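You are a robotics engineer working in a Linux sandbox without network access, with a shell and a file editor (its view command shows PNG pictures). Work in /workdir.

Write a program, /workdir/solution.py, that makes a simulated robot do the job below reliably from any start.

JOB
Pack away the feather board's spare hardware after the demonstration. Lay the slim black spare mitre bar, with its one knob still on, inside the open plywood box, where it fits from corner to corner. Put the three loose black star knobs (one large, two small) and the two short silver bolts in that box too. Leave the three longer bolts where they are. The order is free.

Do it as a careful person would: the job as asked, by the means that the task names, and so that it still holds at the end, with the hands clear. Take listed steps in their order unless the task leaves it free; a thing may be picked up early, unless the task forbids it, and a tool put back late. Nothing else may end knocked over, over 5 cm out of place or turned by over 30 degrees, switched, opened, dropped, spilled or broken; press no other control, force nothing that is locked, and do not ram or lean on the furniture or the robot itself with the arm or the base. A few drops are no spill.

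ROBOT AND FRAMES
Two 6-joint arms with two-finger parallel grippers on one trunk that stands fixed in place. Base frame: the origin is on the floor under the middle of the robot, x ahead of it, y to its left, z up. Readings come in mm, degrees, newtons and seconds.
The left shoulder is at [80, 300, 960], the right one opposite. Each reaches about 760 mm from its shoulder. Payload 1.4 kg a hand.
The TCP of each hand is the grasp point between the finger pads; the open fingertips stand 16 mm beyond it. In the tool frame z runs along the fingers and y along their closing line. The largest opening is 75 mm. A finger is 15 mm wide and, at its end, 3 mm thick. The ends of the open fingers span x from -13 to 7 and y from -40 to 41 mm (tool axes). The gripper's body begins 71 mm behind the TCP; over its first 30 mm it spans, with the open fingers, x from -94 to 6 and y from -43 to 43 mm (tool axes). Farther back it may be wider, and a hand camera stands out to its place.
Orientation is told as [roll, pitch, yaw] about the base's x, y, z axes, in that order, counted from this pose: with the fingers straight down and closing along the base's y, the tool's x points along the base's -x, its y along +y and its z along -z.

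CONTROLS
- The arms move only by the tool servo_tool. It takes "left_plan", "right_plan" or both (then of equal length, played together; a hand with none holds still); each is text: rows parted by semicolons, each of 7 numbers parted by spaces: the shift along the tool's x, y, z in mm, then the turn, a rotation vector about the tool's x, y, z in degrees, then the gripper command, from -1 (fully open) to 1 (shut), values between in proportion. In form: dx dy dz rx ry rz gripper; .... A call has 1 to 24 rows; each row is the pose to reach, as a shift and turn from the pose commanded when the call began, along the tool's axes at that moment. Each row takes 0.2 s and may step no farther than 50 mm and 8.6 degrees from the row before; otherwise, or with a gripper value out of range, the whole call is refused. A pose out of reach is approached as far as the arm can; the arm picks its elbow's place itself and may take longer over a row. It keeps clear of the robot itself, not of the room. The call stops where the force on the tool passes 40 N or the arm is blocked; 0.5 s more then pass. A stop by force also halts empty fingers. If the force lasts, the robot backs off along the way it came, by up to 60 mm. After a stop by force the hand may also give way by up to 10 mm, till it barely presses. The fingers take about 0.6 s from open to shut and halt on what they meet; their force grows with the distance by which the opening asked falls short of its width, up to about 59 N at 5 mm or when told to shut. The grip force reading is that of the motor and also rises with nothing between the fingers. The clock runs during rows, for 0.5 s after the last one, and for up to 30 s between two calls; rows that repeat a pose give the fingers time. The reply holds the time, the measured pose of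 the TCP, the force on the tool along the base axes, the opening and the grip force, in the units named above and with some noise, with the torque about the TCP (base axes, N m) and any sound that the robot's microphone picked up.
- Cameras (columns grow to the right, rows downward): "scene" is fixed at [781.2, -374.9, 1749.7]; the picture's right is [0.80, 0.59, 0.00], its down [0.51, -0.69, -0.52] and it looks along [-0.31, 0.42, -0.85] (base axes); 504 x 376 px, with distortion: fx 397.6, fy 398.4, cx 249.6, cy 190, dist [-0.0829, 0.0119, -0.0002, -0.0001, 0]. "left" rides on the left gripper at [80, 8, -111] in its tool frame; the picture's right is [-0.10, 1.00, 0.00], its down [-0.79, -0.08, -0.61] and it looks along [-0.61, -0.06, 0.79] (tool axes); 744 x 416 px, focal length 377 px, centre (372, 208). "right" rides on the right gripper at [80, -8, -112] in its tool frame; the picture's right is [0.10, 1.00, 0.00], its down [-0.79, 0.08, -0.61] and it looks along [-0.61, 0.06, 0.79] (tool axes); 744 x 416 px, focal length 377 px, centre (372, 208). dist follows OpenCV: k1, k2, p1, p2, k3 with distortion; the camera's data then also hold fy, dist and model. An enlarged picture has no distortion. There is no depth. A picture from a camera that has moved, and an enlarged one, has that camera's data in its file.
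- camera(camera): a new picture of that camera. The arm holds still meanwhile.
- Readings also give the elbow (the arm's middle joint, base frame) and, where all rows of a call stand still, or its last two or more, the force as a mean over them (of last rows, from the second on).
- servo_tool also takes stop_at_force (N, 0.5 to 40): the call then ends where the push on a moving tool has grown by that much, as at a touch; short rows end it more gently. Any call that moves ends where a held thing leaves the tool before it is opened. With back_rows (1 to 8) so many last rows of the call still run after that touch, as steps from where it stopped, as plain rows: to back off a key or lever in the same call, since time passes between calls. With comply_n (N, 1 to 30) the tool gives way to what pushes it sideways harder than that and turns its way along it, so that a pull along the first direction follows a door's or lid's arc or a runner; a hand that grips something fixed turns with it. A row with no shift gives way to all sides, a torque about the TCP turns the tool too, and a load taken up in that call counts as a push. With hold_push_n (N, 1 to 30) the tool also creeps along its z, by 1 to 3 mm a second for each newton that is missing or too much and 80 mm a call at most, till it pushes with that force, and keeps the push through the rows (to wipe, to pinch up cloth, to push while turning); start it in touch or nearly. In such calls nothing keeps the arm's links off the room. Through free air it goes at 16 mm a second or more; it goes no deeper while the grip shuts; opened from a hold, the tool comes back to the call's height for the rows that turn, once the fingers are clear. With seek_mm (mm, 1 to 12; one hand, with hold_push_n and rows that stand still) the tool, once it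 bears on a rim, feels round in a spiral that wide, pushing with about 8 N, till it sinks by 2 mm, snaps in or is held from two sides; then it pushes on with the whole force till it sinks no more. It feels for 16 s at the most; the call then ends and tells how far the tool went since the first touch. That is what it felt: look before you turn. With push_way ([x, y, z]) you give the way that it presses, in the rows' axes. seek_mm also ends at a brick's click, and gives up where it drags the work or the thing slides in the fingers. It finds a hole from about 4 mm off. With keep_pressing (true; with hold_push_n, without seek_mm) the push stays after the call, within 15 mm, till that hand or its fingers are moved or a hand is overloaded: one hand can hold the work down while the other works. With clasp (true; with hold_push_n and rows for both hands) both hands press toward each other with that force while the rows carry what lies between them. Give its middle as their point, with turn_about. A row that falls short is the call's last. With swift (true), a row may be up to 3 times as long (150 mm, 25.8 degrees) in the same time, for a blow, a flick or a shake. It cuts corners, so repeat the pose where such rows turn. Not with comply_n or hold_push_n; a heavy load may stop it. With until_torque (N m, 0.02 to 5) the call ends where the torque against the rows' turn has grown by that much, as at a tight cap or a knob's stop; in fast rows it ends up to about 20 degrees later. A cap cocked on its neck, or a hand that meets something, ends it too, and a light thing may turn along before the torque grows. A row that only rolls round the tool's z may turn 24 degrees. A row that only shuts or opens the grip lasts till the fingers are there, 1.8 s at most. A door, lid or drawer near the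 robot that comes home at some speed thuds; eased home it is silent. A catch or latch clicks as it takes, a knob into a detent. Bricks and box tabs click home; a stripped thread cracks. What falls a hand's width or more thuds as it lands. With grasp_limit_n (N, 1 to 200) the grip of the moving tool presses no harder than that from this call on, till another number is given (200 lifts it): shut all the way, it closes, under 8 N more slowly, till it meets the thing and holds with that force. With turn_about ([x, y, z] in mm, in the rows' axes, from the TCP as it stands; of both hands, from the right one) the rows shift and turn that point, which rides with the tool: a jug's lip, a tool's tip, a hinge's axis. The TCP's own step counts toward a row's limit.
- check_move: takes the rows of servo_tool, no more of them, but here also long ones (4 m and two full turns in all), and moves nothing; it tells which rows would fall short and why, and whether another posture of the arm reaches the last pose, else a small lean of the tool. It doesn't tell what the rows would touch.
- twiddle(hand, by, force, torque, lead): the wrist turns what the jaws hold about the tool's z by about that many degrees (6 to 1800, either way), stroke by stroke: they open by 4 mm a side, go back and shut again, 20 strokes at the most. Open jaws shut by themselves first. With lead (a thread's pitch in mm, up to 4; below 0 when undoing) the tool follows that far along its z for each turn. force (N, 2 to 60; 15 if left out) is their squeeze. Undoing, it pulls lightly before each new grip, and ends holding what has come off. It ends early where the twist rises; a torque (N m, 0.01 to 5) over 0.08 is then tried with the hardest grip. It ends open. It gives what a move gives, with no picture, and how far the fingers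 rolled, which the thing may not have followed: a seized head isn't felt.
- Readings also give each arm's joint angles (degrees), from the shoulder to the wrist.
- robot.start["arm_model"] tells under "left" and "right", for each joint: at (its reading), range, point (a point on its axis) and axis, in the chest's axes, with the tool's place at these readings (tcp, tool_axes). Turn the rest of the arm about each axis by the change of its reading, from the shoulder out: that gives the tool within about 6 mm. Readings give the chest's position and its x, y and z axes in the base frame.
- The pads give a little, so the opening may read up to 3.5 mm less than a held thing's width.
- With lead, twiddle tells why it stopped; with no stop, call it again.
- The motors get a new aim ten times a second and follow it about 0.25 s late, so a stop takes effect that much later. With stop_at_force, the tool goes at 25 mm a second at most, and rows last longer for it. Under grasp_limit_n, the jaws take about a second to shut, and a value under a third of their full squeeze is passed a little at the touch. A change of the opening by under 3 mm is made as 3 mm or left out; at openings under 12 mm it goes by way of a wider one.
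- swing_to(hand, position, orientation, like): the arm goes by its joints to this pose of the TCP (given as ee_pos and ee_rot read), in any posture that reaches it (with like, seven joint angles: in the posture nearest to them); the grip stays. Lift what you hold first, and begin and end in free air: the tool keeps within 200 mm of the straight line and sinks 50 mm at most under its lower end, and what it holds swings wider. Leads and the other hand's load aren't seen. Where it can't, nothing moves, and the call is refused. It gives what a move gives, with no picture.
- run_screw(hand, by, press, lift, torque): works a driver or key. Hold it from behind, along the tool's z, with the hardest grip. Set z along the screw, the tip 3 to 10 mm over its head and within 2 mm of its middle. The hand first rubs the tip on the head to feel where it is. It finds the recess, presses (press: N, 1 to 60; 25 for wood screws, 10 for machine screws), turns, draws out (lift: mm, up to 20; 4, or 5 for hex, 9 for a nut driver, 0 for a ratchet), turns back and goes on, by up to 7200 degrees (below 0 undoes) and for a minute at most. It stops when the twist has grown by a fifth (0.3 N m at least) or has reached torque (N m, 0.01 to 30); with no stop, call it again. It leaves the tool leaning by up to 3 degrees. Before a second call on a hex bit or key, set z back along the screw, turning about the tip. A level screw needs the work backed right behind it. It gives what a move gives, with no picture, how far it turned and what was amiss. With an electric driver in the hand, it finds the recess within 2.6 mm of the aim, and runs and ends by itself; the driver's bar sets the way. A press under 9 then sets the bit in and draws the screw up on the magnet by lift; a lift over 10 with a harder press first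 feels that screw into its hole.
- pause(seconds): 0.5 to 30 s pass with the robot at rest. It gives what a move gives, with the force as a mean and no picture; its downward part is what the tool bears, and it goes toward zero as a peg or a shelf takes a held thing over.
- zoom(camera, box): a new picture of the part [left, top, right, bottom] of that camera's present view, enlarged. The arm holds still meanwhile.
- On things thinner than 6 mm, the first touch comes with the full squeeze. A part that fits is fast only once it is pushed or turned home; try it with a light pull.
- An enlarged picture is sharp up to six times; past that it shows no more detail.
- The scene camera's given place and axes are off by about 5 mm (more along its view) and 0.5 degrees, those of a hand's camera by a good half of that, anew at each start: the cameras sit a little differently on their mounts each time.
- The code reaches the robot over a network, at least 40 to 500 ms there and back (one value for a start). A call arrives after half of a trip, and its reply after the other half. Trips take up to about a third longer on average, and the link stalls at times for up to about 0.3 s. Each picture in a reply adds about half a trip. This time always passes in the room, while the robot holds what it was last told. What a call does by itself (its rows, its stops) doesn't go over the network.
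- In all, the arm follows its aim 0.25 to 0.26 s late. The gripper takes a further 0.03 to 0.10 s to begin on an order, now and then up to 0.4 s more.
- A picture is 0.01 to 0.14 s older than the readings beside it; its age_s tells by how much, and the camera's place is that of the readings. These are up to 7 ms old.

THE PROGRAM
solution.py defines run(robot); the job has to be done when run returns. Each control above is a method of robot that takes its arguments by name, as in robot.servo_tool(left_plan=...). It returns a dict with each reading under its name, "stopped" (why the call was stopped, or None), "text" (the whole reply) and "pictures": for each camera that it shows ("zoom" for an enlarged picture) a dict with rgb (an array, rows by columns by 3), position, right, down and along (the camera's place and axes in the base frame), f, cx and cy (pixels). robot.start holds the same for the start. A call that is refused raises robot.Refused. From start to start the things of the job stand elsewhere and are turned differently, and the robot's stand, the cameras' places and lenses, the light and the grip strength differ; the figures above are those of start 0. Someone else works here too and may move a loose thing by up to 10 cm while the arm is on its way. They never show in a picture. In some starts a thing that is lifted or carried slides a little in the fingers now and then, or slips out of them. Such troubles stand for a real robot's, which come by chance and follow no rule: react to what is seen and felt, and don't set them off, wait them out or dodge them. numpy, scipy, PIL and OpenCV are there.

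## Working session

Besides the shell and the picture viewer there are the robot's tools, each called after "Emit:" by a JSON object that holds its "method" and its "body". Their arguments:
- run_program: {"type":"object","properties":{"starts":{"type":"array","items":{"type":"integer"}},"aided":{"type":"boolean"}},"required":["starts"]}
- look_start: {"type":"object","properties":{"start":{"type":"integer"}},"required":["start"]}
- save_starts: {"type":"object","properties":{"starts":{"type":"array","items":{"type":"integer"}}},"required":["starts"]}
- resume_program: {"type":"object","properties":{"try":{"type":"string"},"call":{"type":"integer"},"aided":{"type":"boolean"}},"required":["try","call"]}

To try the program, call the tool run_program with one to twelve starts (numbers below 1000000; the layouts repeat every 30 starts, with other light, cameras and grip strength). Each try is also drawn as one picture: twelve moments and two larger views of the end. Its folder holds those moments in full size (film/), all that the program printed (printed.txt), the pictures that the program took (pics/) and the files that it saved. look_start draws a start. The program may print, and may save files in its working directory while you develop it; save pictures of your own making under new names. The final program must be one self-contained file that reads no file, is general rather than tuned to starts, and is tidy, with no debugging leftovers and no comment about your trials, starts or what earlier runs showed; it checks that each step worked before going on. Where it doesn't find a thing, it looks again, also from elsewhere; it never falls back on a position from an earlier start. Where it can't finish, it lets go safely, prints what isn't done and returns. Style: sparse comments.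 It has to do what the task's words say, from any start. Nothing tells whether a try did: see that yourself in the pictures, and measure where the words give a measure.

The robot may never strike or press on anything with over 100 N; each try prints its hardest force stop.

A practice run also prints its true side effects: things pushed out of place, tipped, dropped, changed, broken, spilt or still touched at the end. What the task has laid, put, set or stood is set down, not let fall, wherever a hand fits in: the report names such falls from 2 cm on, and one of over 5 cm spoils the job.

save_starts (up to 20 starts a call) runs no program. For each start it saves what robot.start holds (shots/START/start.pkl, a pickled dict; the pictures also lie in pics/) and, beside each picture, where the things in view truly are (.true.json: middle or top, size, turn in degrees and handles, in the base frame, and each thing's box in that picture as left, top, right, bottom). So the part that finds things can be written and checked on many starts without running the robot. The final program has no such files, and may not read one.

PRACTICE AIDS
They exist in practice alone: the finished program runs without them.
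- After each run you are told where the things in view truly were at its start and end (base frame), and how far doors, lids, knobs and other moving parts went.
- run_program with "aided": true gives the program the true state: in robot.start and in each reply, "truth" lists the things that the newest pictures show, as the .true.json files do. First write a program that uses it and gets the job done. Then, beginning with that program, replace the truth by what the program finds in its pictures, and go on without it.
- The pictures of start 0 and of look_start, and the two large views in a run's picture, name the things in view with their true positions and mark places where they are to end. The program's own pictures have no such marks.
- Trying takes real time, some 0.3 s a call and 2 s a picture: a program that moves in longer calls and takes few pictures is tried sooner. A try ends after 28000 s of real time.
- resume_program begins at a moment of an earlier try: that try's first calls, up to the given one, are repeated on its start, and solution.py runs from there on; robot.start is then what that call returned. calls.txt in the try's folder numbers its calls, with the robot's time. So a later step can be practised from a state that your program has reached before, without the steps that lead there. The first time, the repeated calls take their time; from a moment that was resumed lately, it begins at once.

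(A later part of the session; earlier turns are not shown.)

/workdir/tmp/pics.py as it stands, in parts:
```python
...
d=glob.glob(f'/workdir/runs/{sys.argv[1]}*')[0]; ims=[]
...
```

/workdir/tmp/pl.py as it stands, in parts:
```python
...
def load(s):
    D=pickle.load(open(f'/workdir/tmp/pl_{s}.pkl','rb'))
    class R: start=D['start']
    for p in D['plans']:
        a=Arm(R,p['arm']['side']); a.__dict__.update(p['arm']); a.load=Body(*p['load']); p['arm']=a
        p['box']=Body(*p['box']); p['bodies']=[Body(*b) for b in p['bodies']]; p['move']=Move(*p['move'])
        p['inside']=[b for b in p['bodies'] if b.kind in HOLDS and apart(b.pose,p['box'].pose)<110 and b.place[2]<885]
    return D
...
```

```bash
cd /workdir; sed -n 305,355p src/e_job.py; cat src/d_plan.py
```

```text
                _, y, z = np.abs(arm.load.pose[1, :3])
                roll = 2 + 8 * self.origin.thing.askew
                rough = refit(view, 'bar', pose, (10, 1 + 4 * z, 1 + 4 * y, roll, 1 + 5 * y, 1 + 5 * z))[1]
                fits = [fit_bar(view, start, (3, 2, 2, 2, 2, 1)) for start in (fit.pose, rough)]
                fit = max(fits, key=lambda fit: fit.count)
                note('held again', fit.share, fit.count, check_pose(self, fit.pose))
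            if fit.share > 0.45 + 0.1 * self.origin.thing.askew and fit.count > 25:
                arm.load.pose = inverse(arm.pose) @ fit.pose

    def sight_box(self, arm):
        """Set the arm's pose right by the rim as its camera sees it; tells whether the box has moved."""
        view = arm.look()
        self.sight_load(arm, view)
        view = view.without(arm.load.moved(arm.pose).blocks(), 8)
        fit = best_rim(view, self.room.box.pose, (4, 4, 4, 1, 1, 1), arm.pose[:3, 3])
        note('rim', fit.share, fit.count, difference(self.room.box.pose @ inverse(fit.pose) @ arm.pose, arm.pose))
        if fit.share < (0.9 if elsewhere(fit.pose, self.room.box.pose) else 0.75) or fit.count < 50:
            return self.check_box()
        moved = self.move_box(fit.pose)
        arm.trim = self.room.box.pose @ inverse(fit.pose) @ arm.trim
        return moved

    def spot(self, view, thing, reach):
        """The thing of this family that the view shows nearest to where it was."""
        room = self.room
        if thing.kind == 'bar':
            clear = view.without(above(room.bodies(thing), thing.place[2] + 8))
            fit = fit_bar(clear, thing.pose, (6, 6, 2, 0.3, 0.3, 1.5))
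            note('bar fit', fit.share, fit.count)
            if fit.share > 0.42 and fit.count > 50 and darkness(clear, Body('bar', fit.pose, BAR_SOLIDS)) > 0.26:
                return Body('bar', levelled(fit.pose, thing.place[2]))
            reach += 110
        found = room.find(family(thing.kind), [view], around(thing.place, reach), thing,
                          (PANEL_Z, TABLE_Z) if reach > 40 else (thing.place[2],))
        note('found', [(round(value, 2), body.kind, body.place.round()) for value, body in found])
        found = [(value - apart(body.pose, thing.pose) / 200, body) for value, body in found if body.kind in HOLDS]
        return max(found, key=lambda pair: pair[0], default=(0, None))[1]

    def reconcile(self, arm, thing, seen, yaw):
        """A small difference is the arm's error and a large one a move; tells whether it was small."""
        still = apart(seen.pose, thing.pose) < 16 and seen.place[2] == thing.place[2]
        if still:
            arm.trim = shifted(arm.trim, thing.place - seen.place)
        thing.pose = flat(*(thing if still else seen).place, yaw)
        return still

    def inspect(self, arm, thing):
        """Look at a thing from near by, and around it if it is gone. Two looks must agree on a bolt."""
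        first = thing.pose
        for heading in (0, 30, -30, 10):
            for height, reach in ((110, 35), (180, 130)):
# ---------------------------------------------------------------- planning

Move = namedtuple('Move', 'pose way rise opening cost')


def optimise(cost, low, high, count=500, rounds=4):
    """Random search, narrowing in on the best samples."""
    low, high = np.array(low, float), np.array(high, float)
    samples = RANDOM.uniform(low, high, (3 * count, len(low)))
    for spread in 0.14 * 0.55 ** np.arange(rounds):
        costs = cost(*samples.T)
        best = samples[np.argsort(costs)[:20]]
        samples = best[np.arange(count) % 20] + spread * (high - low) * RANDOM.normal(size=(count, len(low)))
        samples = np.clip(np.vstack([best, samples]), low, high)
    return best[0], costs.min()


def crowding(clouds, bodies, picking):
    """Cost of coming near bodies; touching the job's own things matters less."""
    costs, own = 0, (14, 2.5) if picking else (25, 3.3)
    for body in bodies:
        gap = body.gap(clouds)
        weight, scale = own if body.kind in HOLDS else (45, 3.5)
        costs = costs + weight * np.exp(-gap.clip(0) / scale) - 25 * gap.clip(None, 0)
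    return costs


def way_out(poses, slant):
    """Shift for each mm of height gained, between straight up and back along the fingers."""
    back = poses[..., :3, 2] / poses[..., 2:3, 2]
    return np.asarray(slant)[..., None] * back * [1, 1, 0] + [0, 0, 1]


def effort(arm, poses, ways, rises, openings, bodies, load=None):
    """Cost of reaching the poses from above, along the ways."""
    q, spare = arm.postures(poses)
    spare = np.minimum(spare, arm.postures(shifted(poses, ways * np.reshape(rises, (-1, 1))), q)[1])
    costs = np.where(spare > 0, 25 * np.exp(-np.abs(spare) / 2.5), 5000 - spare)
    able = spare > 0
    if able.any():
        cloud = arm.cloud(q[able], np.broadcast_to(openings, able.shape)[able], load)
        lift = (ways * np.reshape(rises, (-1, 1)))[able, None].astype(np.float32)
        swept = np.concatenate([cloud + part * lift for part in (0, 0.17, 0.35, 0.55, 0.75, 1)], 1)
        costs[able] += crowding(swept, bodies, load is None)
    return costs


def natural_lean(arm, point):
    return float(np.interp(arm.bearing(point)[0], [440, 520, 590, 640], [14, 24, 36, 45]))


def headroom(poses, lowest):
    """How far to rise from the poses so that a load which reaches this low clears the rim."""
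    return np.maximum(HOVER_Z - poses[..., 2, 3], max(RIM_Z + 22 - lowest, 45))


def resting_lean(load):
    """The lean of the fingers at which their load lies as it would on a level floor."""
    if load.kind != 'bar':
        return np.degrees(np.arctan2(-load.pose[0, 2], -load.pose[2, 2]))
    leans = np.arange(-45, 75, 0.5)
    corners = (load.cloud() - grip_point('bar')) @ load.pose[:3, :3].T
    return leans[(attitude(0, leans)[:, 2] @ corners.T).min(1).argmax()]


def grasp_pose(spot, floor, rotation, opening, width):
    """The pose that has the spot between the pads, with the fingertips below it but above the floor."""
    sway = np.abs(rotation[..., 2, 1])
    tips = np.maximum(floor + 0.7 + (opening / 2 + 2) * sway, spot[..., 2] - 13 - width / 2 * sway)
    z = tips - 16 * rotation[..., 2, 2] + 6 * np.abs(rotation[..., 2, 0])
    root, slope = rotation @ np.array([-7.0, 0, 0]), rotation @ np.array([0.44, 0, 1])
    pad = root + slope * ((spot[..., 2] - z - root[..., 2]) / slope[..., 2])[..., None]
    return frame(np.concatenate([spot[..., :2] - pad[..., :2], z[..., None]], -1), rotation)


def plan_grasp(arm, thing, room):
    kind, widest = thing.kind, thing.widths[1]
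    toward, lowest = arm.bearing(thing.place)[1], thing.points()[:, 2].min()
    bodies = room.bodies() + [room.panel] * int(thing.askew or thing.place[2] < PANEL_Z)
    # The heading that is square to the thing, how far it may be off, and the lean that suits the box.
    square, period = yaw_of(thing.pose) + {'bar': 180, 'large knob': 90}.get(kind, 0), HOLDS[kind].period
    twist, strict = {'bar': (0, 0.35), 'short bolt': (15, 0.06)}.get(kind, (180, 0.04))
    wanted, pitch = natural_lean(arm, room.box.place), 0
    if kind == 'bar':
        wanted = max(wanted, natural_lean(arm, thing.place))
        pitch = resting_lean(thing.moved(frame(rotation=attitude(square, 0).T)))
    elif kind == 'short bolt':
        wanted = max(wanted - 20, 12)
    elif abs(thing.pose[2, 2]) < 0.9:
        square, period, twist = np.degrees(np.arctan2(thing.pose[1, 2], thing.pose[0, 2])), 180, 20

    def build(heading, lean, sway, slant, slack, along, higher):
        off = wrap(toward + heading - square, period)
        heading = toward + heading - off + np.clip(off, -twist, twist)
        opening = np.minimum(widest + slack, WIDEST)
        spots = carry(thing.pose, grip_point(kind) + np.outer(along - np.clip(along, -10, 10), [1, 0, 0]))
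        floor = room.level(spots) if thing.askew else thing.place[2]
        rotation = attitude(heading, lean, sway)
        poses = grasp_pose(spots + np.outer(higher, [0, 0, 1]), floor, rotation, opening, widest - 6)
        return poses, way_out(poses, slant), headroom(poses, lowest), opening, heading - square

    def cost(heading, lean, sway, slant, slack, along, higher):
        poses, ways, rises, opening, turned = build(heading, lean, sway, slant, slack, along, higher)
        facing = np.cos(np.radians(turned))
        return (effort(arm, poses, ways, rises, opening, bodies)
                + strict * (6 * np.abs(lean + pitch * facing - wanted) + sway ** 2)
                + 25 * (kind == 'bar') * (facing < 0) + 0.006 * wrap(turned, period) ** 2 + 0.02 * np.abs(heading)
                + 4 * (1 - slant) + 6 * np.exp(-slack / 7)
                + 0.04 * (np.abs(along) - 10).clip(0) ** 2 + 0.5 * higher ** 2)

    along, higher = 40 * (kind == 'bar'), 8 * thing.askew
    low, high = [-130, -10, -32, 0, 0, -along, 0], [130, 48, 32, 1, 22, along, higher]
    best, least = optimise(cost, low, high, 250, 4 + 2 * thing.askew)
    return Move(*(part[0] for part in build(*best[:, None])[:4]), least)


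def as_load(thing, grasp, opening):
    """A thing in the tool frame, once the fingers have shut on it, centring and squaring it."""
    spot, free = carry(thing.pose, grip_point(thing.kind)[None]), [family(thing.kind) == 'knob', 1, 0]
    if thing.kind == 'bar':
        # The opening tells whether the bar is held by its faces, its sides or its corners.
        free = [0, opening > 13, opening < 13 or opening > 18.4] if thing.askew else free
        spot = carry(thing.pose, np.array([[(inverse(thing.pose) @ grasp)[0, 3], 0, 5]]))
        thing = Body('bar', thing.pose, BAR_SOLIDS)
    elif thing.askew:
        heights = thing.points()[:, 2]
        thing = Body(thing.kind, frame([*spot[0, :2], heights.min()]), [(0, 0, 0, 0, 28, 0, np.ptp(heights))])
    load, spot = thing.moved(inverse(grasp)), carry(inverse(grasp), spot)[0]
    faces = unit(load.pose[:3, :3] @ (load.pose[1, :3] * free))
    twist = unit(np.cross(faces, [0, 1, 0])) * np.degrees(np.arccos(min(faces[1], 1)))
    load.pose = nudged(load.pose, np.r_[0, -spot[1], 0, twist], spot)
    return load


def plan_placing(arm, box, bodies, more):
    """A pose that sets the arm's load down in the box, sparing room if more knobs are to come."""
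    load = arm.load
    opening, lean_now = min(arm.opening + 10, WIDEST), resting_lean(load)
    lowest = np.vstack([load.points(), fingertips(opening)])
    toward = arm.bearing(box.place)[1]
    room = np.c_[tuple(grid(np.arange(-60, 61, 5), np.arange(-45, 46, 5)))]
    spots = carry(box.pose, at_height(room, FLOOR_Z + 10 - RIM_Z))[:, None]
    room = room[np.min([body.gap(spots) for body in bodies], 0) > 13]
    hog = {'bar': 0, 'short bolt': 38}.get(load.kind, 60)
    # Limits of x, y, heading, tilt, slant and height, and what tilt costs.
    reach, tilt, slant, above, strict = {'bar': ((20, 20), 8, 0, 0, 0.5), 'knob': ((78, 60), 18, 1, 0, 0.06),
                                         'bolt': ((85, 68), 35, 1, 14, 0.008)}[family(load.kind)]

    def build(x, y, heading, lean, sway, slant, above):
        rotation = attitude(toward + heading, lean_now + lean, sway)
        position = np.stack([x, y, 0 * x], -1) @ box.pose[:3, :3].T + box.place - rotation @ load.place
        position[..., 2] = FLOOR_Z + above - (rotation[..., 2, :] @ lowest.T).min(-1)
        poses = frame(position, rotation)
        return poses, way_out(poses, slant), headroom(poses, FLOOR_Z)

    def cost(x, y, heading, lean, sway, slant, above):
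        poses, ways, rises = build(x, y, heading, lean, sway, slant, above)
        outside = (np.abs(carry(inverse(box.pose) @ poses, lowest)[..., :2]) - BOX_INNER).max((1, 2)).clip(0)
        taken = ((hog - np.hypot(x[:, None] - room[:, 0], y[:, None] - room[:, 1])) / 20).clip(0, 1).sum(1)
        return (effort(arm, poses, ways, rises, opening, bodies, load) + 100 * outside
                + strict * lean ** 2 + min(strict, 0.08) * sway ** 2 + 0.01 * np.abs(heading) + 2 * slant
                + 0.9 * above + 0.12 * taken * more)

    high = np.array([*reach, 75, tilt, tilt, slant, above])
    best, least = optimise(cost, high * [-1, -1, -1, -1, -1, 0, 0], high, 400, 6)
    return Move(*build(*best), opening, least)


def plan_route(arm, goal, bodies, opening, near_edge):
    """Postures that lead to the goal posture clear of the bodies, low and over the table."""
    start, shares = arm.q, np.linspace(0, 1, 9)[1:, None, None]

    def legs(postures):
        q = np.concatenate([a + shares * (b - a) for a, b in zip(postures, postures[1:])]).swapaxes(0, 1)
        cloud = arm.cloud(q.reshape(-1, 6), opening, arm.load, 12)
        gaps = np.min([body.gap(cloud, 40.0) for body in bodies], 0).reshape(len(q), -1)
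        places = arm.pose_at(q.reshape(-1, 6))[:, :3, 3].reshape(len(q), -1, 3)
        outside = (near_edge + 35 - places[..., 0].min(1)).clip(0) * (arm.load is not None)
        length = np.linalg.norm(np.diff(places, axis=1), axis=2).sum(1)
        return gaps, 0.01 * length + 0.03 * (places[..., 2].max(1) - HOVER_Z).clip(0) + 0.2 * outside

    def detours(*samples):
        postures, spares = [np.tile(start, (len(samples[0]), 1))], []
        for share, back, up in (samples[:3], samples[3:]):
            poses = arm.pose_at(start + share[:, None] * (goal - start))
            inward = unit((arm.shoulder - poses[:, :3, 3]) * [1, 1, 0])
            q, spare = arm.postures(shifted(poses, inward * back[:, None] + np.outer(up, [0, 0, 1])),
                                    start + share[:, None] * (goal - start))
            postures.append(q)
            spares.append(spare)
        return postures + [np.tile(goal, (len(samples[0]), 1))], np.min(spares, 0)

    def cost(*samples):
        postures, spare = detours(*samples)
        gaps, costs = legs(postures)
        return costs + 30 * np.exp(-gaps.clip(-15) / 7).sum(1) + np.where(spare > 0, 0, 5000 - spare)

    direct = legs([start[None], goal[None]])[0][0]
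    if direct[:-1].min() >= min(22, direct[-1]):
        return [goal]
    best = optimise(cost, [0, 0, 0, 0.5, 0, 0], [0.5, 230, 110, 1, 230, 110], 50)[0]
    postures, spare = detours(*best[:, None])
    if spare[0] < 0 or legs(postures)[0].min() < min(3, direct[0] - 1, direct[-1] - 1):
        raise Trouble(f'no free way for the {arm.side} arm')
    return [q[0] for q in postures[1:]]


def plan_view(arm, points, bodies, height, heading=0.0):
    """A pose at this height from which the hand's camera sees the points, from about the heading."""
    middle = points.mean(0)
    toward = arm.bearing(middle)[1]

    def build(turned, lean, back, aside):
        position = np.einsum('...ab,...b->...a', turn('z', toward + turned), np.stack([-back, aside, 0 * back], -1))
        return frame(position + [*middle[:2], height], attitude(toward + turned, lean))

    def cost(turned, lean, back, aside):
        poses = build(turned, lean, back, aside)
        q, spare = arm.postures(poses)
        cloud = arm.cloud(q, WIDEST, arm.load, 12)
        gap = np.min([body.gap(cloud, 60.0) for body in bodies], 0)
        return (150 * np.exp(-gap.clip(-20) / 12) - 100 * arm.eye.sees(carry(inverse(poses), points)).mean(1)
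                + 0.3 * np.abs(turned - heading) + 0.08 * np.abs(back) + 0.05 * np.abs(aside)
                + np.where(spare > 0, 20 * np.exp(-np.abs(spare) / 4), 5000 - spare))

    best, least = optimise(cost, [-70, -10, -40, -50], [70, 50, 300, 50], 150)
    if least > 20:
        raise Trouble(f'the {arm.side} camera finds no place to look from')
    return build(*best)
```

```bash
cd /workdir; cat src/bb_find.py; cat tmp/ed.py; cat tmp/s.sh
```

```text
# ---------------------------------------------------------------- finding things

RIM_EDGES = rectangle_edges((BOX_INNER, 1), (BOX_OUTER, -1))
BAR_SOLIDS = (SHAPES['bar'][:1] + [(88, 88, 0, 0, 10, 15, 27), (88, 88, 0, 0, 21.3, 26.5, 40.5)]
              + [(88 + x, 88 + x, y, y, 9.3, 26.5, 40.5) for x, y in circle(17.4, count=5)])


def around(place, reach):
    return place[0] - reach, place[0] + reach, place[1] - reach, place[1] + reach


def search_box(views, area):
    """Likely poses of the rim: a pale ring with plywood inside."""
    plan = Plan(views, RIM_Z, area, 2.0)
    ridge = np.minimum(cv2.morphologyEx(np.log(plan.rgb[..., 2] + 12), cv2.MORPH_TOPHAT, square(9)), 0.5) * plan.free
    wood = np.clip(warmth(plan.rgb), 0, 0.35) * plan.free

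    def score(yaw):
        return (plan.mean(ridge, [centred(BOX_OUTER), centred(BOX_INNER)], yaw)
                + plan.mean(wood, [centred(np.subtract(BOX_INNER, 5))], yaw))

    return [pose for _, pose in plan.peaks(score, np.arange(0, 180, 2.0), 40, 0.15, 2)]


def align_box(view, box, spread, pivot):
    """Coarse fit of the rim in a view whose camera pose is uncertain."""
    rgb = view.smooth(0.8)
    width = int(np.clip(20 / view.grain(box[:3, 3]), 9, 45))
    ridge = cv2.morphologyEx(np.log(rgb[..., 2] + 12), cv2.MORPH_TOPHAT, square(width))
    by_wood = cv2.dilate(cv2.erode((warmth(rgb) > 0.3).astype(np.uint8), square(3)), square(width))
    pale = (ridge > 0.3) & (by_wood > 0) & (rgb[..., 0] > 120) & (rgb[..., 0] >= rgb[..., 2])
    distance = cv2.distanceTransform((~pale).astype(np.uint8), cv2.DIST_L2, 3)
    points = sides(np.add(BOX_INNER, BOX_OUTER) / 2, 14)[0]
    steps = np.zeros((1, 6))
    for scale, cap in ((1, 40), (0.4, 25), (0.2, 14), (0.1, 8), (0.05, 5), (0.025, 4)):
        steps = steps[np.arange(6000) % len(steps)] + scale * np.array(spread) * RANDOM.normal(size=(6000, 6))
        pixels = view.project(carry(nudged(box, steps, pivot), points))
        miss = np.where(view.lookup(view.free, pixels) > 0, np.minimum(view.lookup(distance, pixels) / cap, 1), 0.55)
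        steps = steps[np.argsort(miss.mean(1) + 0.004 * ((steps / spread) ** 2).sum(1))[:60]]
    return nudged(box, steps[0], pivot)


def fit_box(view, box, spread, pivot):
    return fit_edges([(view, view.smooth(0.7)[..., 1:].mean(-1))], RIM_EDGES, box, spread, pivot, (6, 4, 3))


def find_panel(view, area, square):
    """The walnut panel, which lies about square to the table."""
    plan = Plan([view], PANEL_Z, area, 4.0)
    red = np.clip(plan.rgb[..., 0] - plan.rgb[..., 2], 0, 40)

    def score(yaw):
        inside, share = plan.seen_mean(red, [centred(PANEL_HALF)], yaw)
        outside = plan.seen_mean(red, [centred(PANEL_HALF), centred(np.add(PANEL_HALF, 24))], yaw)[0]
        return (inside - outside) * np.minimum(share / 0.4, 1)

    rgb = view.smooth(0.9)
    sights, edges = [(view, rgb[..., 0] - rgb[..., 2])], rectangle_edges((PANEL_HALF, -1))
    fits = [fit_edges(sights, edges, pose, (15, 15, 0.1, 0.01, 0.01, 3), pose[:3, 3], (5, 3))
            for _, peak in plan.peaks(score, square + np.arange(-16, 17, 2.0), 50, 4, 3)
            for pose in peak @ flat(np.arange(-30, 31, 15), 0, 0, 0)]
    fit = max(fits, key=lambda fit: fit.share, default=None)
    if fit and fit.share > 0.4:
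        return Body('panel', levelled(fit.pose, PANEL_Z))


def brass_map(plan):
    """How much each place looks like a knob's brass insert in its black head."""
    light = lightness(plan.rgb)
    centre = plan.mean(light, [circle(4.2)])
    ring = plan.stencil([circle(13), circle(8)])
    brightest = cv2.dilate(plan.blurred(light, 1.6), (ring > ring.max() / 2).astype(np.uint8))
    contrast = np.minimum(centre - plan.mean(light, [circle(12), circle(6.5)]), centre - brightest + 0.45)
    colour = plan.blurred(plan.rgb, 1.5)
    red, green = colour[..., 0], colour[..., 1]
    golden = (warmth(colour) > 0.15) & (green > 0.68 * red) | (green > 0.9 * plan.rgb.max())
    yellow = np.log((plan.rgb[..., 1] + 12) / (plan.rgb[..., 2] + 12))
    tint = plan.mean(yellow, [circle(3.6)]) - plan.mean(yellow, [circle(12), circle(6.5)])
    return (0.5 * contrast * golden + 2 * tint) * plan.free


def find_board(views, area):
    """The tall feather board: a black body with two knobs on top."""
    wide, plan = views[0], Plan(views, BOARD_Z, area, 1.0)
    light, brass, rated = lightness(wide.rgb), brass_map(plan), []
    brass_near = cv2.dilate(brass, square(5))
    for _, spot in plan.peaks(lambda _: brass, [0], 20, 0.45, 12):
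        for yaw, along in zip(*grid(np.arange(-12, 13, 1.5), (0, -200))):
            board = Body('tall board', flat(*spot[:3, 3], yaw) @ frame((along, 0, 0)))
            inside = wide.shadow(board.blocks())
            if inside.sum() > 1000:
                beside = cv2.dilate(inside, square(9)) - inside
                knobs = plan.sample(brass_near, carry(board.pose, np.array([[0.0, 0, 0], [200, 0, 0]])))
                rated.append((light[beside > 0].mean() - light[inside > 0].mean() - light[inside > 0].std()
                              + 0.2 * knobs.clip(0, 0.8).sum() - 0.012 * abs(yaw) + 0.0001 * along, board))
    if rated:
        return max(rated, key=lambda pair: pair[0])[1]


def knob_edges(kind):
    """Pairs of points just within and without a knob's outline and the holes in its lobes."""
    count, mean, swell, ring, first = (5, 24, 2.6, 17, 0) if kind == 'large knob' else (4, 19.2, -2.3, 13.3, 45)
    radius = mean + swell * np.cos(count * np.linspace(0, 2 * np.pi, 60, endpoint=False))
    holes = circle(ring, count=count) @ turn('z', first)[:2, :2].T
    return [at_height(np.vstack([circle(radius + out, count=60)] + [circle(4.6 + out, *at, 10) for at in holes]), 0)
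            for out in (-1.2, 1.2)]


def find_knobs(views, z, area):
    plan = Plan(views, z + 28.5, area, 0.8)
    brass, light, found = brass_map(plan), lightness(plan.rgb), []
    for value, spot in plan.peaks(lambda _: brass, [0], 30, 0.5):
        poses, rated = flat(*spot[:2, 3], z, np.arange(0, 90, 2.0)), []
        for kind in ('large knob', 'small knob'):
            within, without = (plan.sample(light, carry(poses, points)) for points in knob_edges(kind))
            step = without - within
            match = np.minimum(np.abs(step), 0.3).mean(1) + 0.5 * np.clip(step, -0.3, 0.3).mean(1)
            rated.append((match.max(), Body(kind, poses[match.argmax()])))
        knob = max(rated, key=lambda pair: pair[0])[1]
        ray = spot[:3, 3] - views[0].pose[:3, 3]
        knob.pose[:2, 3] += ray[:2] * (z + knob.height - plan.z) / ray[2]
        found.append((value, knob))
    return found


def brass_offset(view, knob):
    """How far across the line of sight the knob's insert appears from where it should be."""
    top = knob.place + [0, 0, knob.height]
    plan = Plan([view], top[2], around(top, 50), 0.8)
    brass, offsets = brass_map(plan), [np.full(3, np.inf)]
    for _, seen in plan.peaks(lambda _: brass, [0], 30, 0.5):
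        ray, offset = unit(seen[:3, 3] - view.pose[:3, 3]), seen[:3, 3] - top
        offsets.append(offset - ray * (offset @ ray))
    return min(offsets, key=np.linalg.norm)


def fit_bar(view, pose, spread):
    """Fit the bar's outline; it may turn about the place where it is gripped."""
    pivot, knob = carry(pose, np.array([[BAR_BALANCE, 0, 5], [88, 0, 33]]))
    reaches = np.clip(np.array([9, 5, 2.5, 1.4]) / view.grain(knob), 3, 48)
    sights = [(view, 60 * lightness(view.smooth(0.8)))]
    return fit_edges(sights, silhouette_edges(BAR_SOLIDS), pose, spread, pivot, reaches)


def find_bars(views, z, area):
    plan = Plan(views, z + 8, area, 2.0)
    light = lightness(plan.rgb)

    def score(yaw):
        bar, share = plan.seen_mean(light, [rectangle(-100, 100, -7, 7)], yaw)
        beside = [plan.seen_mean(light, [rectangle(-60, 60, y, y + 6)], yaw)[0] for y in (-23, 17)]
        return np.minimum(np.minimum(*beside) - bar, 1.5) * np.minimum(share / 0.5, 1)

    found = []
    for _, line in plan.peaks(score, np.arange(0, 180, 2.0), 90, 0.25, 4):
        along, yaw = grid(np.arange(-60, 61, 5), (0, 180))
        poses = levelled(line, z) @ flat(along, 0, 0, yaw)
        view = max(views, key=lambda view: view.sees(carry(line, at_height(rectangle(-110, 110, -9, 9, 9), 0))).sum())
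        pose = max(poses, key=lambda pose: darkness(view, Body('bar', pose, BAR_SOLIDS)))
        fit = fit_bar(view, pose, (10, 5, 0.1, 0.01, 0.01, 3))
        knob = carry(fit.pose, at_height(circle(20, 88), 35))
        if fit.count > 50 and fit.share > 0.75 and view.sees(knob).mean() > 0.6:
            value = fit.share + darkness(view, Body('bar', fit.pose, BAR_SOLIDS))
            found.append((value, Body('bar', levelled(fit.pose, z))))
    return found


def darkness(view, body):
    """How much darker the picture is within the body's outline than around it."""
    inside = view.shadow(body.blocks())
    beside = cv2.dilate(inside, square(2 * int(5 / view.grain(body.place)) + 3)) - inside
    inner, outer = (lightness(view.rgb[mask * view.free > 0]) for mask in (inside, beside))
    return outer.mean() - inner.mean() if min(len(inner), len(outer)) > 20 else 0.0


def colour_slopes(plan, sigma):
    """Gradients of lightness and of tint."""
    colours = np.log(plan.blurred(plan.rgb, sigma) + 20)
    light, tint = colours.mean(-1), 2 * (colours[..., 0] - colours[..., 2])
    return np.array([np.gradient(light, plan.step), np.gradient(tint, plan.step)])


def has_ends(plan, pose, half):
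    """Whether both ends of a ridge show more than lines that run on."""
    slopes, (x, y, _) = colour_slopes(plan, 1.0), np.moveaxis(carry(inverse(pose), plan.points), -1, 0)
    windows = [np.exp(-((x - end) / 8) ** 4 - (y / 7) ** 4) for end in (-half, half)]
    weak, strong = np.linalg.eigvalsh(np.einsum('caij,cbij,wij->wab', slopes, slopes, windows)).T
    return (weak > 0.085 * strong).all()


def bolt_score(plan, half):
    """For each yaw a map: a narrow ridge of this half length with a head, and none beyond its ends."""
    slopes = colour_slopes(plan, 0.6)
    steep = np.hypot(slopes[:, 0], slopes[:, 1]) + 1e-6
    edge = np.tanh(steep / 0.07) * (plan.free & (warmth(plan.rgb) < 0.3) & (plan.blurred(plan.rgb.mean(-1), 3) > 50))
    busy, hidden = plan.mean(edge.max(0), [circle(2.3)]), plan.mean(~plan.free, [circle(4)])

    def score(yaw):
        spin = turn('z', yaw)[:2, :2].astype(np.float32)

        def at(image, x, y=0):
            return np.roll(image, np.rint(spin @ [-x, -y] / plan.step).astype(int), (1, 0))

        facing = (slopes[:, 1] * spin[0, 1] + slopes[:, 0] * spin[1, 1]) / steep
        across = edge * facing * np.square(np.square(facing))
        flanks = plan.mean(np.dstack([*across, *-across]).clip(0), [rectangle(-4, 4, -5, 5)], yaw)
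        ridge = 3 * np.maximum(np.minimum(flanks[..., 0], flanks[..., 2]), np.minimum(flanks[..., 1], flanks[..., 3]))
        beyond = np.maximum(ridge, 0.6 * hidden)
        shank = [at(ridge, x) for x in np.linspace(5 - half, half - 9, int(half / 5))]
        return (0.4 * (np.min(shank, 0) + np.mean(shank, 0))
                + 0.3 * np.minimum(at(busy, half - 3, 5), at(busy, half - 3, -5))
                - 0.7 * np.maximum(at(beyond, half + 7), at(beyond, -half - 7))
                - 0.08 * sum(at(busy, x, y) for x in (5 - half, -2) for y in (-8.5, 8.5)))

    return score


def find_bolts(views, z, area):
    plan, found = Plan(views, z + 4.5, np.add(area, (-30, 30, -30, 30)), 1.0), []
    within = np.pad(np.ones(np.subtract(plan.free.shape, 60), np.float32), 30)
    for kind, half, bonus in (('short bolt', 17, 0), ('long bolt', 29, 0.25)):
        score = bolt_score(plan, half)
        for _, rough in plan.peaks(lambda yaw: score(yaw) * within, np.arange(0, 360, 12.0), 12, 0.35, 5):
            near = Plan(views, z + 4.5, around(rough[:3, 3], half + 22), 0.6)
            finer, close = bolt_score(near, half), np.linalg.norm(near.points - rough[:3, 3], axis=-1) < 7
            yaws = yaw_of(rough) + np.add(*grid(np.arange(-9, 10, 3), (0, 180)))
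            for value, pose in near.peaks(lambda yaw: finer(yaw) * close, yaws, 14, 0.4, 1):
                steep = unit(views[0].pose[:3, 3] - pose[:3, 3])[2] > 0.42
                if steep and (kind == 'long bolt' or has_ends(near, pose, half)):
                    found.append((value + bonus, Body(kind, levelled(pose, z))))
    return distinct(found)


def distinct(found):
    """Rated bodies, best first, without those that lie on better ones."""
    kept = []
    for value, body in sorted(found, key=lambda pair: -pair[0]):
        core = carry(body.pose, np.array([[x, 0, 4.0] for x in (-8, 0, 8)]))
        if all(other.gap(core[None])[0] > 2 for _, other in kept):
            kept.append((value, body))
    return kept


def sub(path, old, new):
    path='/workdir/src/'+path; s=open(path).read(); assert s.count(old)==1, (path, s.count(old), old[:70]); open(path,'w').write(s.replace(old,new))
def cut(path, a, b, new):
    path='/workdir/src/'+path; s=open(path).read(); i=s.index(a); j=s.index(b,i) if b else len(s); open(path,'w').write(s[:i]+new+s[j:])
#!/bin/bash
# s.sh RUN : troubles only
for f in /workdir/runs/$1*/notes.txt; do echo -n "$(basename $(dirname $f)): "; grep -E 'TROUBLE|FELL|BOX|END|Error|^   short' $f | sed -E 's/TROUBLE/!!/; s/the //g; s/\.//g' | tr -s ' ' | cut -c1-110 | awk '{k=$0; sub(/^\[[0-9]+\]/,"",k); if(k!=p) printf "%s; ", $0; else printf "+ "; p=k}'; echo; done
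```

View /workdir/start0/pics/000_scene.png

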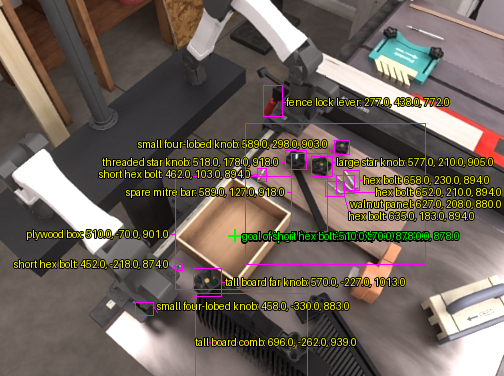

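```bash
cd /workdir; cat src/b_view.py | sed -n 1,140p; grep -n "def above" -A14 src/*.py; ls runs/042_start109; cat runs/042_start109/printed.txt
```

```text
# ---------------------------------------------------------------- pictures

def camera_pose(picture):
    axes = np.array([picture['right'], picture['down'], picture['along']], float).T
    return frame(picture['position'], Rotation.from_matrix(axes).as_matrix())


def square(size):
    return np.ones((size, size), np.uint8)


def warmth(rgb):
    return (rgb[..., 0] - rgb[..., 2]) / (rgb[..., 0] + 25)


def lightness(rgb):
    return np.log(rgb.mean(-1) + 12)


class View:
    """A picture with its camera.

    `free` marks the pixels that show the room, and `cover` tells below which height things are hidden there.
    """

    def __init__(self, picture, correction=np.eye(4)):
        self.rgb = np.array(picture['rgb'], np.float32)
        self.pose = correction @ camera_pose(picture)
        self.focal = np.array([picture['f'], picture.get('fy', picture['f'])])
        self.centre = np.array([picture['cx'], picture['cy']])
        self.lens = picture.get('dist')
        self.size = np.array(self.rgb.shape[1::-1])
        self.free, self.cover = np.ones(self.rgb.shape[:2], np.uint8), np.zeros(self.rgb.shape[:2])

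    def project(self, points):
        local = (points - self.pose[:3, 3]) @ self.pose[:3, :3]
        xy = np.clip(local[..., :2] / np.maximum(local[..., 2:], 5), -20, 20)
        if self.lens is not None:
            r2 = np.minimum((xy ** 2).sum(-1, keepdims=True), 1.5)
            xy = xy * (1 + r2 * (self.lens[0] + r2 * (self.lens[1] + r2 * self.lens[4])))
        return xy * self.focal + self.centre - 0.5

    def lookup(self, image, pixels):
        column, row = np.moveaxis(np.rint(pixels).astype(int), -1, 0)
        inside = (column >= 0) & (row >= 0) & (column < self.size[0]) & (row < self.size[1])
        return image[row * inside, column * inside] * inside

    def sees(self, points):
        return self.lookup(self.free, self.project(points)) > 0

    def grain(self, point):
        """Size of a pixel at the point."""
        return np.linalg.norm(point - self.pose[:3, 3]) / self.focal[0]

    def shadow(self, blocks):
        """Mask of the pixels covered by convex blocks."""
        mask = np.zeros_like(self.free)
        for block in blocks:
            if ((block - self.pose[:3, 3]) @ self.pose[:3, 2]).max() > 5:
                hull = cv2.convexHull(np.rint(16 * self.project(block)).astype(np.int32))
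                cv2.fillConvexPoly(mask, hull, 1, shift=4)
        return mask

    def without(self, blocks, margin=2):
        view = copy.copy(self)
        view.free = self.free * (1 - cv2.dilate(self.shadow(blocks), square(2 * margin + 1)))
        return view

    def past(self, bodies):
        view = copy.copy(self)
        view.cover = np.max([z * self.shadow(above(bodies, z)) for z in np.arange(TABLE_Z + 4, RIM_Z, 5)], 0)
        return view

    def smooth(self, sigma):
        return cv2.GaussianBlur(self.rgb, (0, 0), sigma)


class Plan:
    """The top view of a level plane, put together from views; later ones lie on top."""

    def __init__(self, views, z, area, step):
        self.z, self.step = z, step
        x, y = np.meshgrid(np.arange(area[0], area[1], step), np.arange(area[2], area[3], step))
        self.points = np.stack([x, y, np.full_like(x, z)], -1)
        self.rgb = np.zeros(x.shape + (3,), np.float32)
        self.free, self.covered = np.zeros((2,) + x.shape, bool)
        for view in views:
            pixels = view.project(self.points).astype(np.float32)
            blur = 0.4 * step / view.grain(self.points[len(x) // 2, x.shape[1] // 2])
            part = cv2.remap(view.smooth(max(blur, 0.3)), pixels, None, cv2.INTER_LINEAR,
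                             borderMode=cv2.BORDER_REPLICATE)
            free, covered = view.lookup(view.free, pixels) > 0, view.lookup(np.ones_like(view.free), pixels) > 0
            use = free | covered & ~self.free | ~self.covered
            self.rgb[use] = part[use]
            self.free |= free
            self.covered |= covered

    def blurred(self, image, sigma):
        return cv2.GaussianBlur(image, (0, 0), sigma / self.step)

    def stencil(self, outlines, yaw=0.0):
        """Averaging kernel for what lies within an odd number of the outlines."""
        half = int(max(np.linalg.norm(o, axis=1).max() for o in outlines) / self.step) + 2
        kernel = np.zeros((8 * half + 4,) * 2, np.float32)
        cv2.fillPoly(kernel, [np.rint(4 * (o @ turn('z', yaw)[:2, :2].T / self.step + half) + 1.5).astype(np.int32)
                              for o in outlines], 1)
        kernel = cv2.resize(kernel, (2 * half + 1,) * 2, interpolation=cv2.INTER_AREA)
        return kernel / kernel.sum()

    def mean(self, image, outlines, yaw=0.0):
        return cv2.filter2D(image.astype(np.float32), -1, self.stencil(outlines, yaw), borderType=cv2.BORDER_CONSTANT)

    def seen_mean(self, image, outlines, yaw=0.0):
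        """The mean over the visible part, and that part's share."""
        share = self.mean(self.free, outlines, yaw)
        return self.mean(image * self.free, outlines, yaw) / np.maximum(share, 0.02), share

    def sample(self, image, points):
        column, row = np.moveaxis((points[..., :2] - self.points[0, 0, :2]) / self.step, -1, 0)
        return map_coordinates(image.astype(np.float32), [row, column], order=1)

    def peaks(self, score, yaws, spacing, least, count=8):
        """The best places as (value, pose), where score(yaw) is a map."""
        best, angles, found = np.full(self.free.shape, -np.inf), np.zeros(self.free.shape), []
        for yaw in yaws:
            values = score(yaw)
            angles[values > best] = yaw
            best = np.maximum(best, values)
        while len(found) < count and best.max() > least:
            at = np.unravel_index(best.argmax(), best.shape)
            found.append((float(best[at]), flat(*self.points[at], angles[at])))
            best[np.linalg.norm(self.points - self.points[at], axis=-1) < spacing] = -np.inf
        return found


def sides(half, count):
    """Points on a rectangle's sides, with the sides' directions and outward normals."""
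    t = np.linspace(-0.94, 0.94, count)[:, None]
    points, along, outward = [], [], []
    for x, y in ((1, 0), (0, 1), (-1, 0), (0, -1)):
src/a_geometry.py:215:def above(bodies, height):
src/a_geometry.py-216-    """The parts of bodies above a height: those that can hide something lying there."""
src/a_geometry.py-217-    blocks = [block for body in bodies for block in body.blocks() if block[:, 2].max() > height]
src/a_geometry.py-218-    return [np.maximum(block, [-np.inf, -np.inf, height]) for block in blocks]
src/a_geometry.py-219-
src/a_geometry.py-220-
src/a_geometry.py-221-def corner_distance(a, b):
src/a_geometry.py-222-    return np.hypot(np.maximum(a, 0), np.maximum(b, 0)) + np.minimum(np.maximum(a, b), 0)
src/a_geometry.py-223-
src/a_geometry.py-224-
src/a_geometry.py-225-FINGER_Z = (-62, -52, -42, -22, -2, 16)
src/a_geometry.py-226-FINGER_FRONT = (-94, -92, -62, -40, -22, -6)
src/a_geometry.py-227-FINGER_THICK = (28, 28, 25, 17, 9, 3.5)
src/a_geometry.py-228-FINGERS_DOWN = np.diag([-1.0, 1.0, -1.0])
src/a_geometry.py-229-WIDEST = 75.0
calls.txt
film
film.png
pics
printed.txt
solution.py
Setback: the large knob has moved
Setback: the fingers missed the large knob
Setback: the large knob is not where it was seen
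Setback: the small knob is not where it was seen
Setback: the small knob is not where it was seen
Setback: the large knob is not where it was seen
Setback: the small knob is not where it was seen
Setback: the large knob is not where it was seen
Setback: the small knob is not where it was seen
Setback: the large knob is not where it was seen
Setback: the large knob is not where it was seen
Setback: the small knob is not where it was seen
Not done, not seen to be in the box: 1 knob.
```

```bash
cd /workdir; ls runs/042_start109/film; ls runs/042_start109/pics | grep png | sed -n 1,200p | tr '\n' ' '; cat tmp/pics.py; sed -n 125,150p runs/042_start109/calls.txt | cut -c1-200
```

```text
00_0s.png
01_99s.png
02_239s.png
03_455s.png
04_603s.png
05_850s.png
06_1067s.png
07_1216s.png
08_1370s.png
09_1518s.png
10_1674s.png
11_1837s.png
000_left.png 000_right.png 000_scene.png 006_scene.png 007_zoom.png 008_zoom.png 009_zoom.png 010_zoom.png 011_zoom.png 012_zoom.png 015_left.png 016_scene.png 018_left.png 019_scene.png 021_left.png 022_scene.png 024_left.png 025_scene.png 030_left.png 045_left.png 048_left.png 052_left.png 071_left.png 073_left.png 074_scene.png 077_left.png 080_scene.png 082_left.png 085_left.png 086_scene.png 090_left.png 1005_scene.png 1006_zoom.png 1007_zoom.png 1008_zoom.png 1009_zoom.png 1010_zoom.png 1011_zoom.png 1013_right.png 1015_right.png 1017_right.png 1018_scene.png 101_left.png 1021_right.png 1033_right.png 1035_right.png 1039_right.png 105_left.png 109_left.png 124_left.png 127_left.png 129_left.png 130_scene.png 134_left.png 147_scene.png 149_left.png 151_left.png 153_left.png 156_left.png 158_left.png 160_left.png 162_left.png 165_left.png 166_scene.png 169_right.png 170_scene.png 172_right.png 173_scene.png 175_right.png 176_scene.png 178_right.png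 179_scene.png 182_right.png 194_right.png 197_right.png 200_right.png 213_right.png 216_scene.png 217_zoom.png 218_zoom.png 219_zoom.png 220_zoom.png 221_zoom.png 222_zoom.png 223_scene.png 224_zoom.png 225_zoom.png 226_zoom.png 227_zoom.png 228_zoom.png 229_zoom.png 231_right.png 233_right.png 235_right.png 239_left.png 241_left.png 243_left.png 247_right.png 249_right.png 251_right.png 255_left.png 257_left.png 259_left.png 263_right.png 265_right.png 267_right.png 269_right.png 271_right.png 273_right.png 277_left.png 279_left.png 281_left.png 284_right.png 286_right.png 288_right.png 291_right.png 293_right.png 295_right.png 297_right.png 299_right.png 300_scene.png 302_scene.png 303_zoom.png 304_zoom.png 305_zoom.png 306_zoom.png 307_zoom.png 308_zoom.png 310_left.png 312_left.png 314_left.png 318_right.png 320_right.png 322_right.png 324_right.png 326_right.png 328_right.png 332_left.png 334_left.png 336_left.png 338_scene.png 339_zoom.png 340_zoom.png 341_zoom.png 342_zoom.png 343_zoom.png 344_zoom.png 346_right.png 348_right.png 350_right.png 352_right.png 354_right.png 356_right.png 360_left.png 362_left.png 364_left.png 367_right.png 369_right.png 371_right.png 373_right.png 375_right.png 377_right.png 380_right.png 382_right.png 383_scene.png 385_scene.png 386_zoom.png 387_zoom.png 388_zoom.png 389_zoom.png 390_zoom.png 391_zoom.png 393_right.png 395_right.png 397_right.png 400_left.png 403_left.png 405_left.png 408_right.png 410_right.png 412_right.png 416_left.png 418_left.png 420_left.png 422_scene.png 423_zoom.png 424_zoom.png 425_zoom.png 426_zoom.png 427_zoom.png 428_zoom.png 430_right.png 432_right.png 434_right.png 436_right.png 438_right.png 440_right.png 443_left.png 445_left.png 447_left.png from data import *
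from views import gam
d=glob.glob(f'/workdir/runs/{sys.argv[1]}*')[0]; ims=[]
for n in sys.argv[2:]:
    f=glob.glob(f'{d}/pics/{int(n):03d}_*.png')[0]; im=cv2.imread(f)[...,::-1].astype(np.float32); im=gam(im,.75)
    if 'left' in f or 'right' in f: im=im[::-1,::-1]
    im=cv2.resize(np.ascontiguousarray(im),(int(416*im.shape[1]/im.shape[0]),416)); im=np.pad(im,((0,0),(0,744-im.shape[1]),(0,0))); cv2.putText(im,n,(5,20),0,.7,(255,255,0),2); ims.append(im)
save(ims,3 if len(ims)>4 else 2,width=1800 if len(ims)>4 else 1488)
125 202.3 s servo_tool
126 202.7 s camera
127 206.4 s servo_tool
128 206.8 s camera
129 209.0 s servo_tool
130 209.3 s camera
131 211.9 s servo_tool
132 212.3 s camera
133 214.4 s servo_tool
134 214.7 s camera
135 218.3 s servo_tool
136 218.8 s camera
137 220.9 s servo_tool
138 221.2 s camera
139 224.1 s servo_tool
140 224.4 s camera
141 226.5 s servo_tool
142 226.9 s camera
143 227.4 s camera
144 230.6 s servo_tool
145 234.6 s servo_tool
146 234.9 s camera
147 235.6 s camera
148 238.1 s servo_tool
149 238.4 s camera
150 239.1 s camera
```

View /workdir/runs/042_start109/film.png

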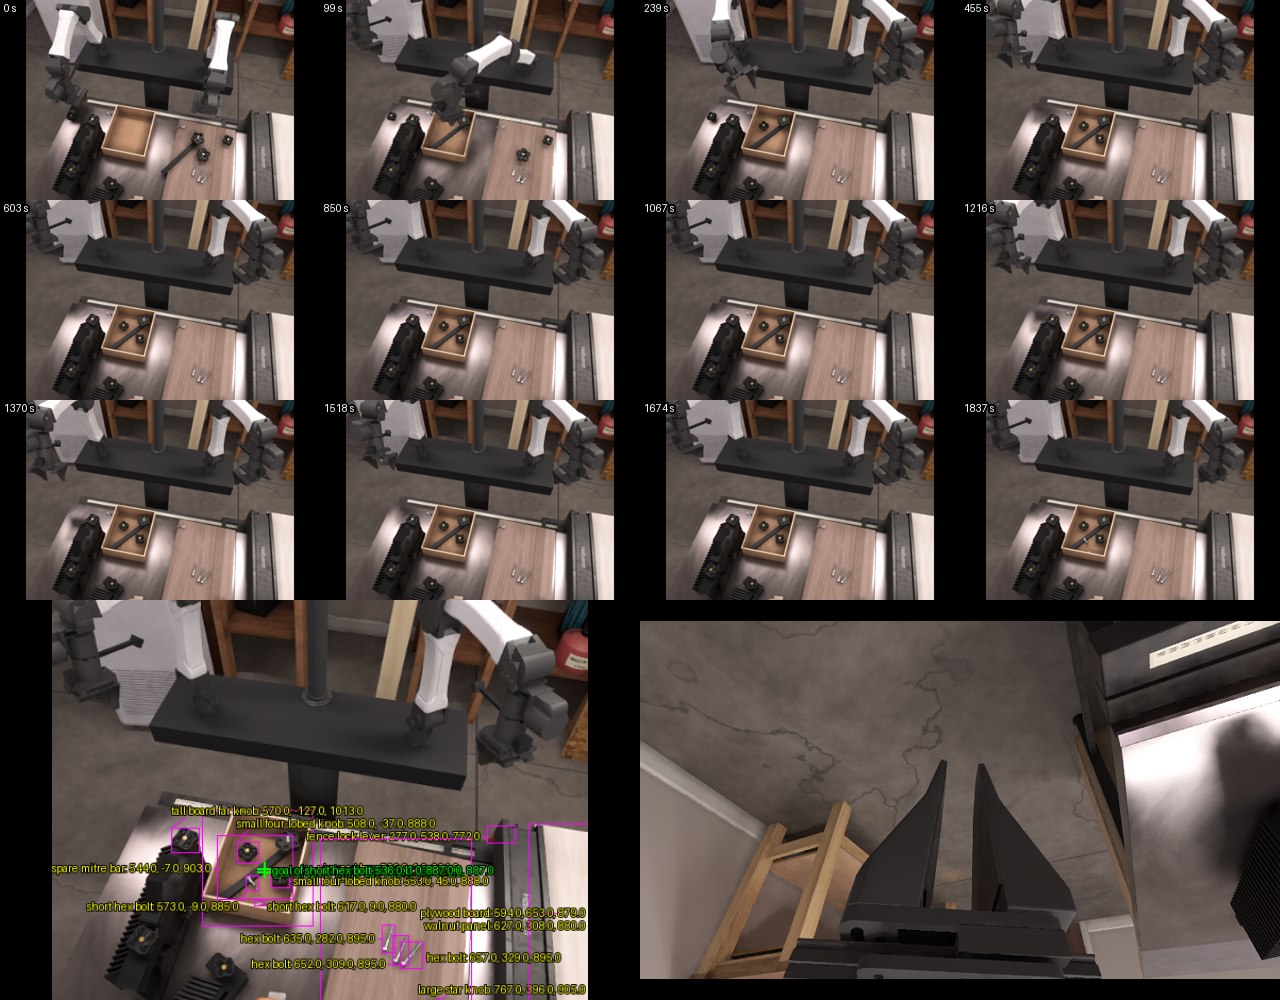

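```bash
cd /workdir/tmp; python3 pics.py 042_start109 124 127 129 134 149 151; grep -n "" ../runs/042_start109/calls.txt | sed -n 1,4p; python3 - <<'E'
import json,glob
for n in (124,127,129,134,149,151):
    f=glob.glob(f'/workdir/runs/042_start109/pics/{n:03d}_*.json')[0]; d=json.load(open(f)); print(n,{k:d[k] for k in d if k in('position','along','t','age_s')})
E
```

```text
1:1 1.6 s servo_tool
2:2 3.8 s servo_tool
3:3 5.4 s servo_tool
4:4 7.9 s servo_tool
124 {'position': [378.7, 26.5, 1034.5], 'along': [0.8222, -0.5042, -0.264], 'age_s': 0.048}
127 {'position': [367.3, 353.8, 1080.5], 'along': [0.8559, 0.1545, -0.4935], 'age_s': 0.049}
129 {'position': [257.3, 367.7, 1145.1], 'along': [0.8825, 0.1361, -0.4502], 'age_s': 0.038}
134 {'position': [456.6, 423.2, 1001.7], 'along': [0.94, -0.2083, -0.2702], 'age_s': 0.03}
149 {'position': [425.2, 353.9, 1045.2], 'along': [0.9825, 0.0854, -0.1655], 'age_s': 0.022}
151 {'position': [355.7, 367.7, 1139.1], 'along': [0.905, 0.0811, -0.4175], 'age_s': 0.022}
```

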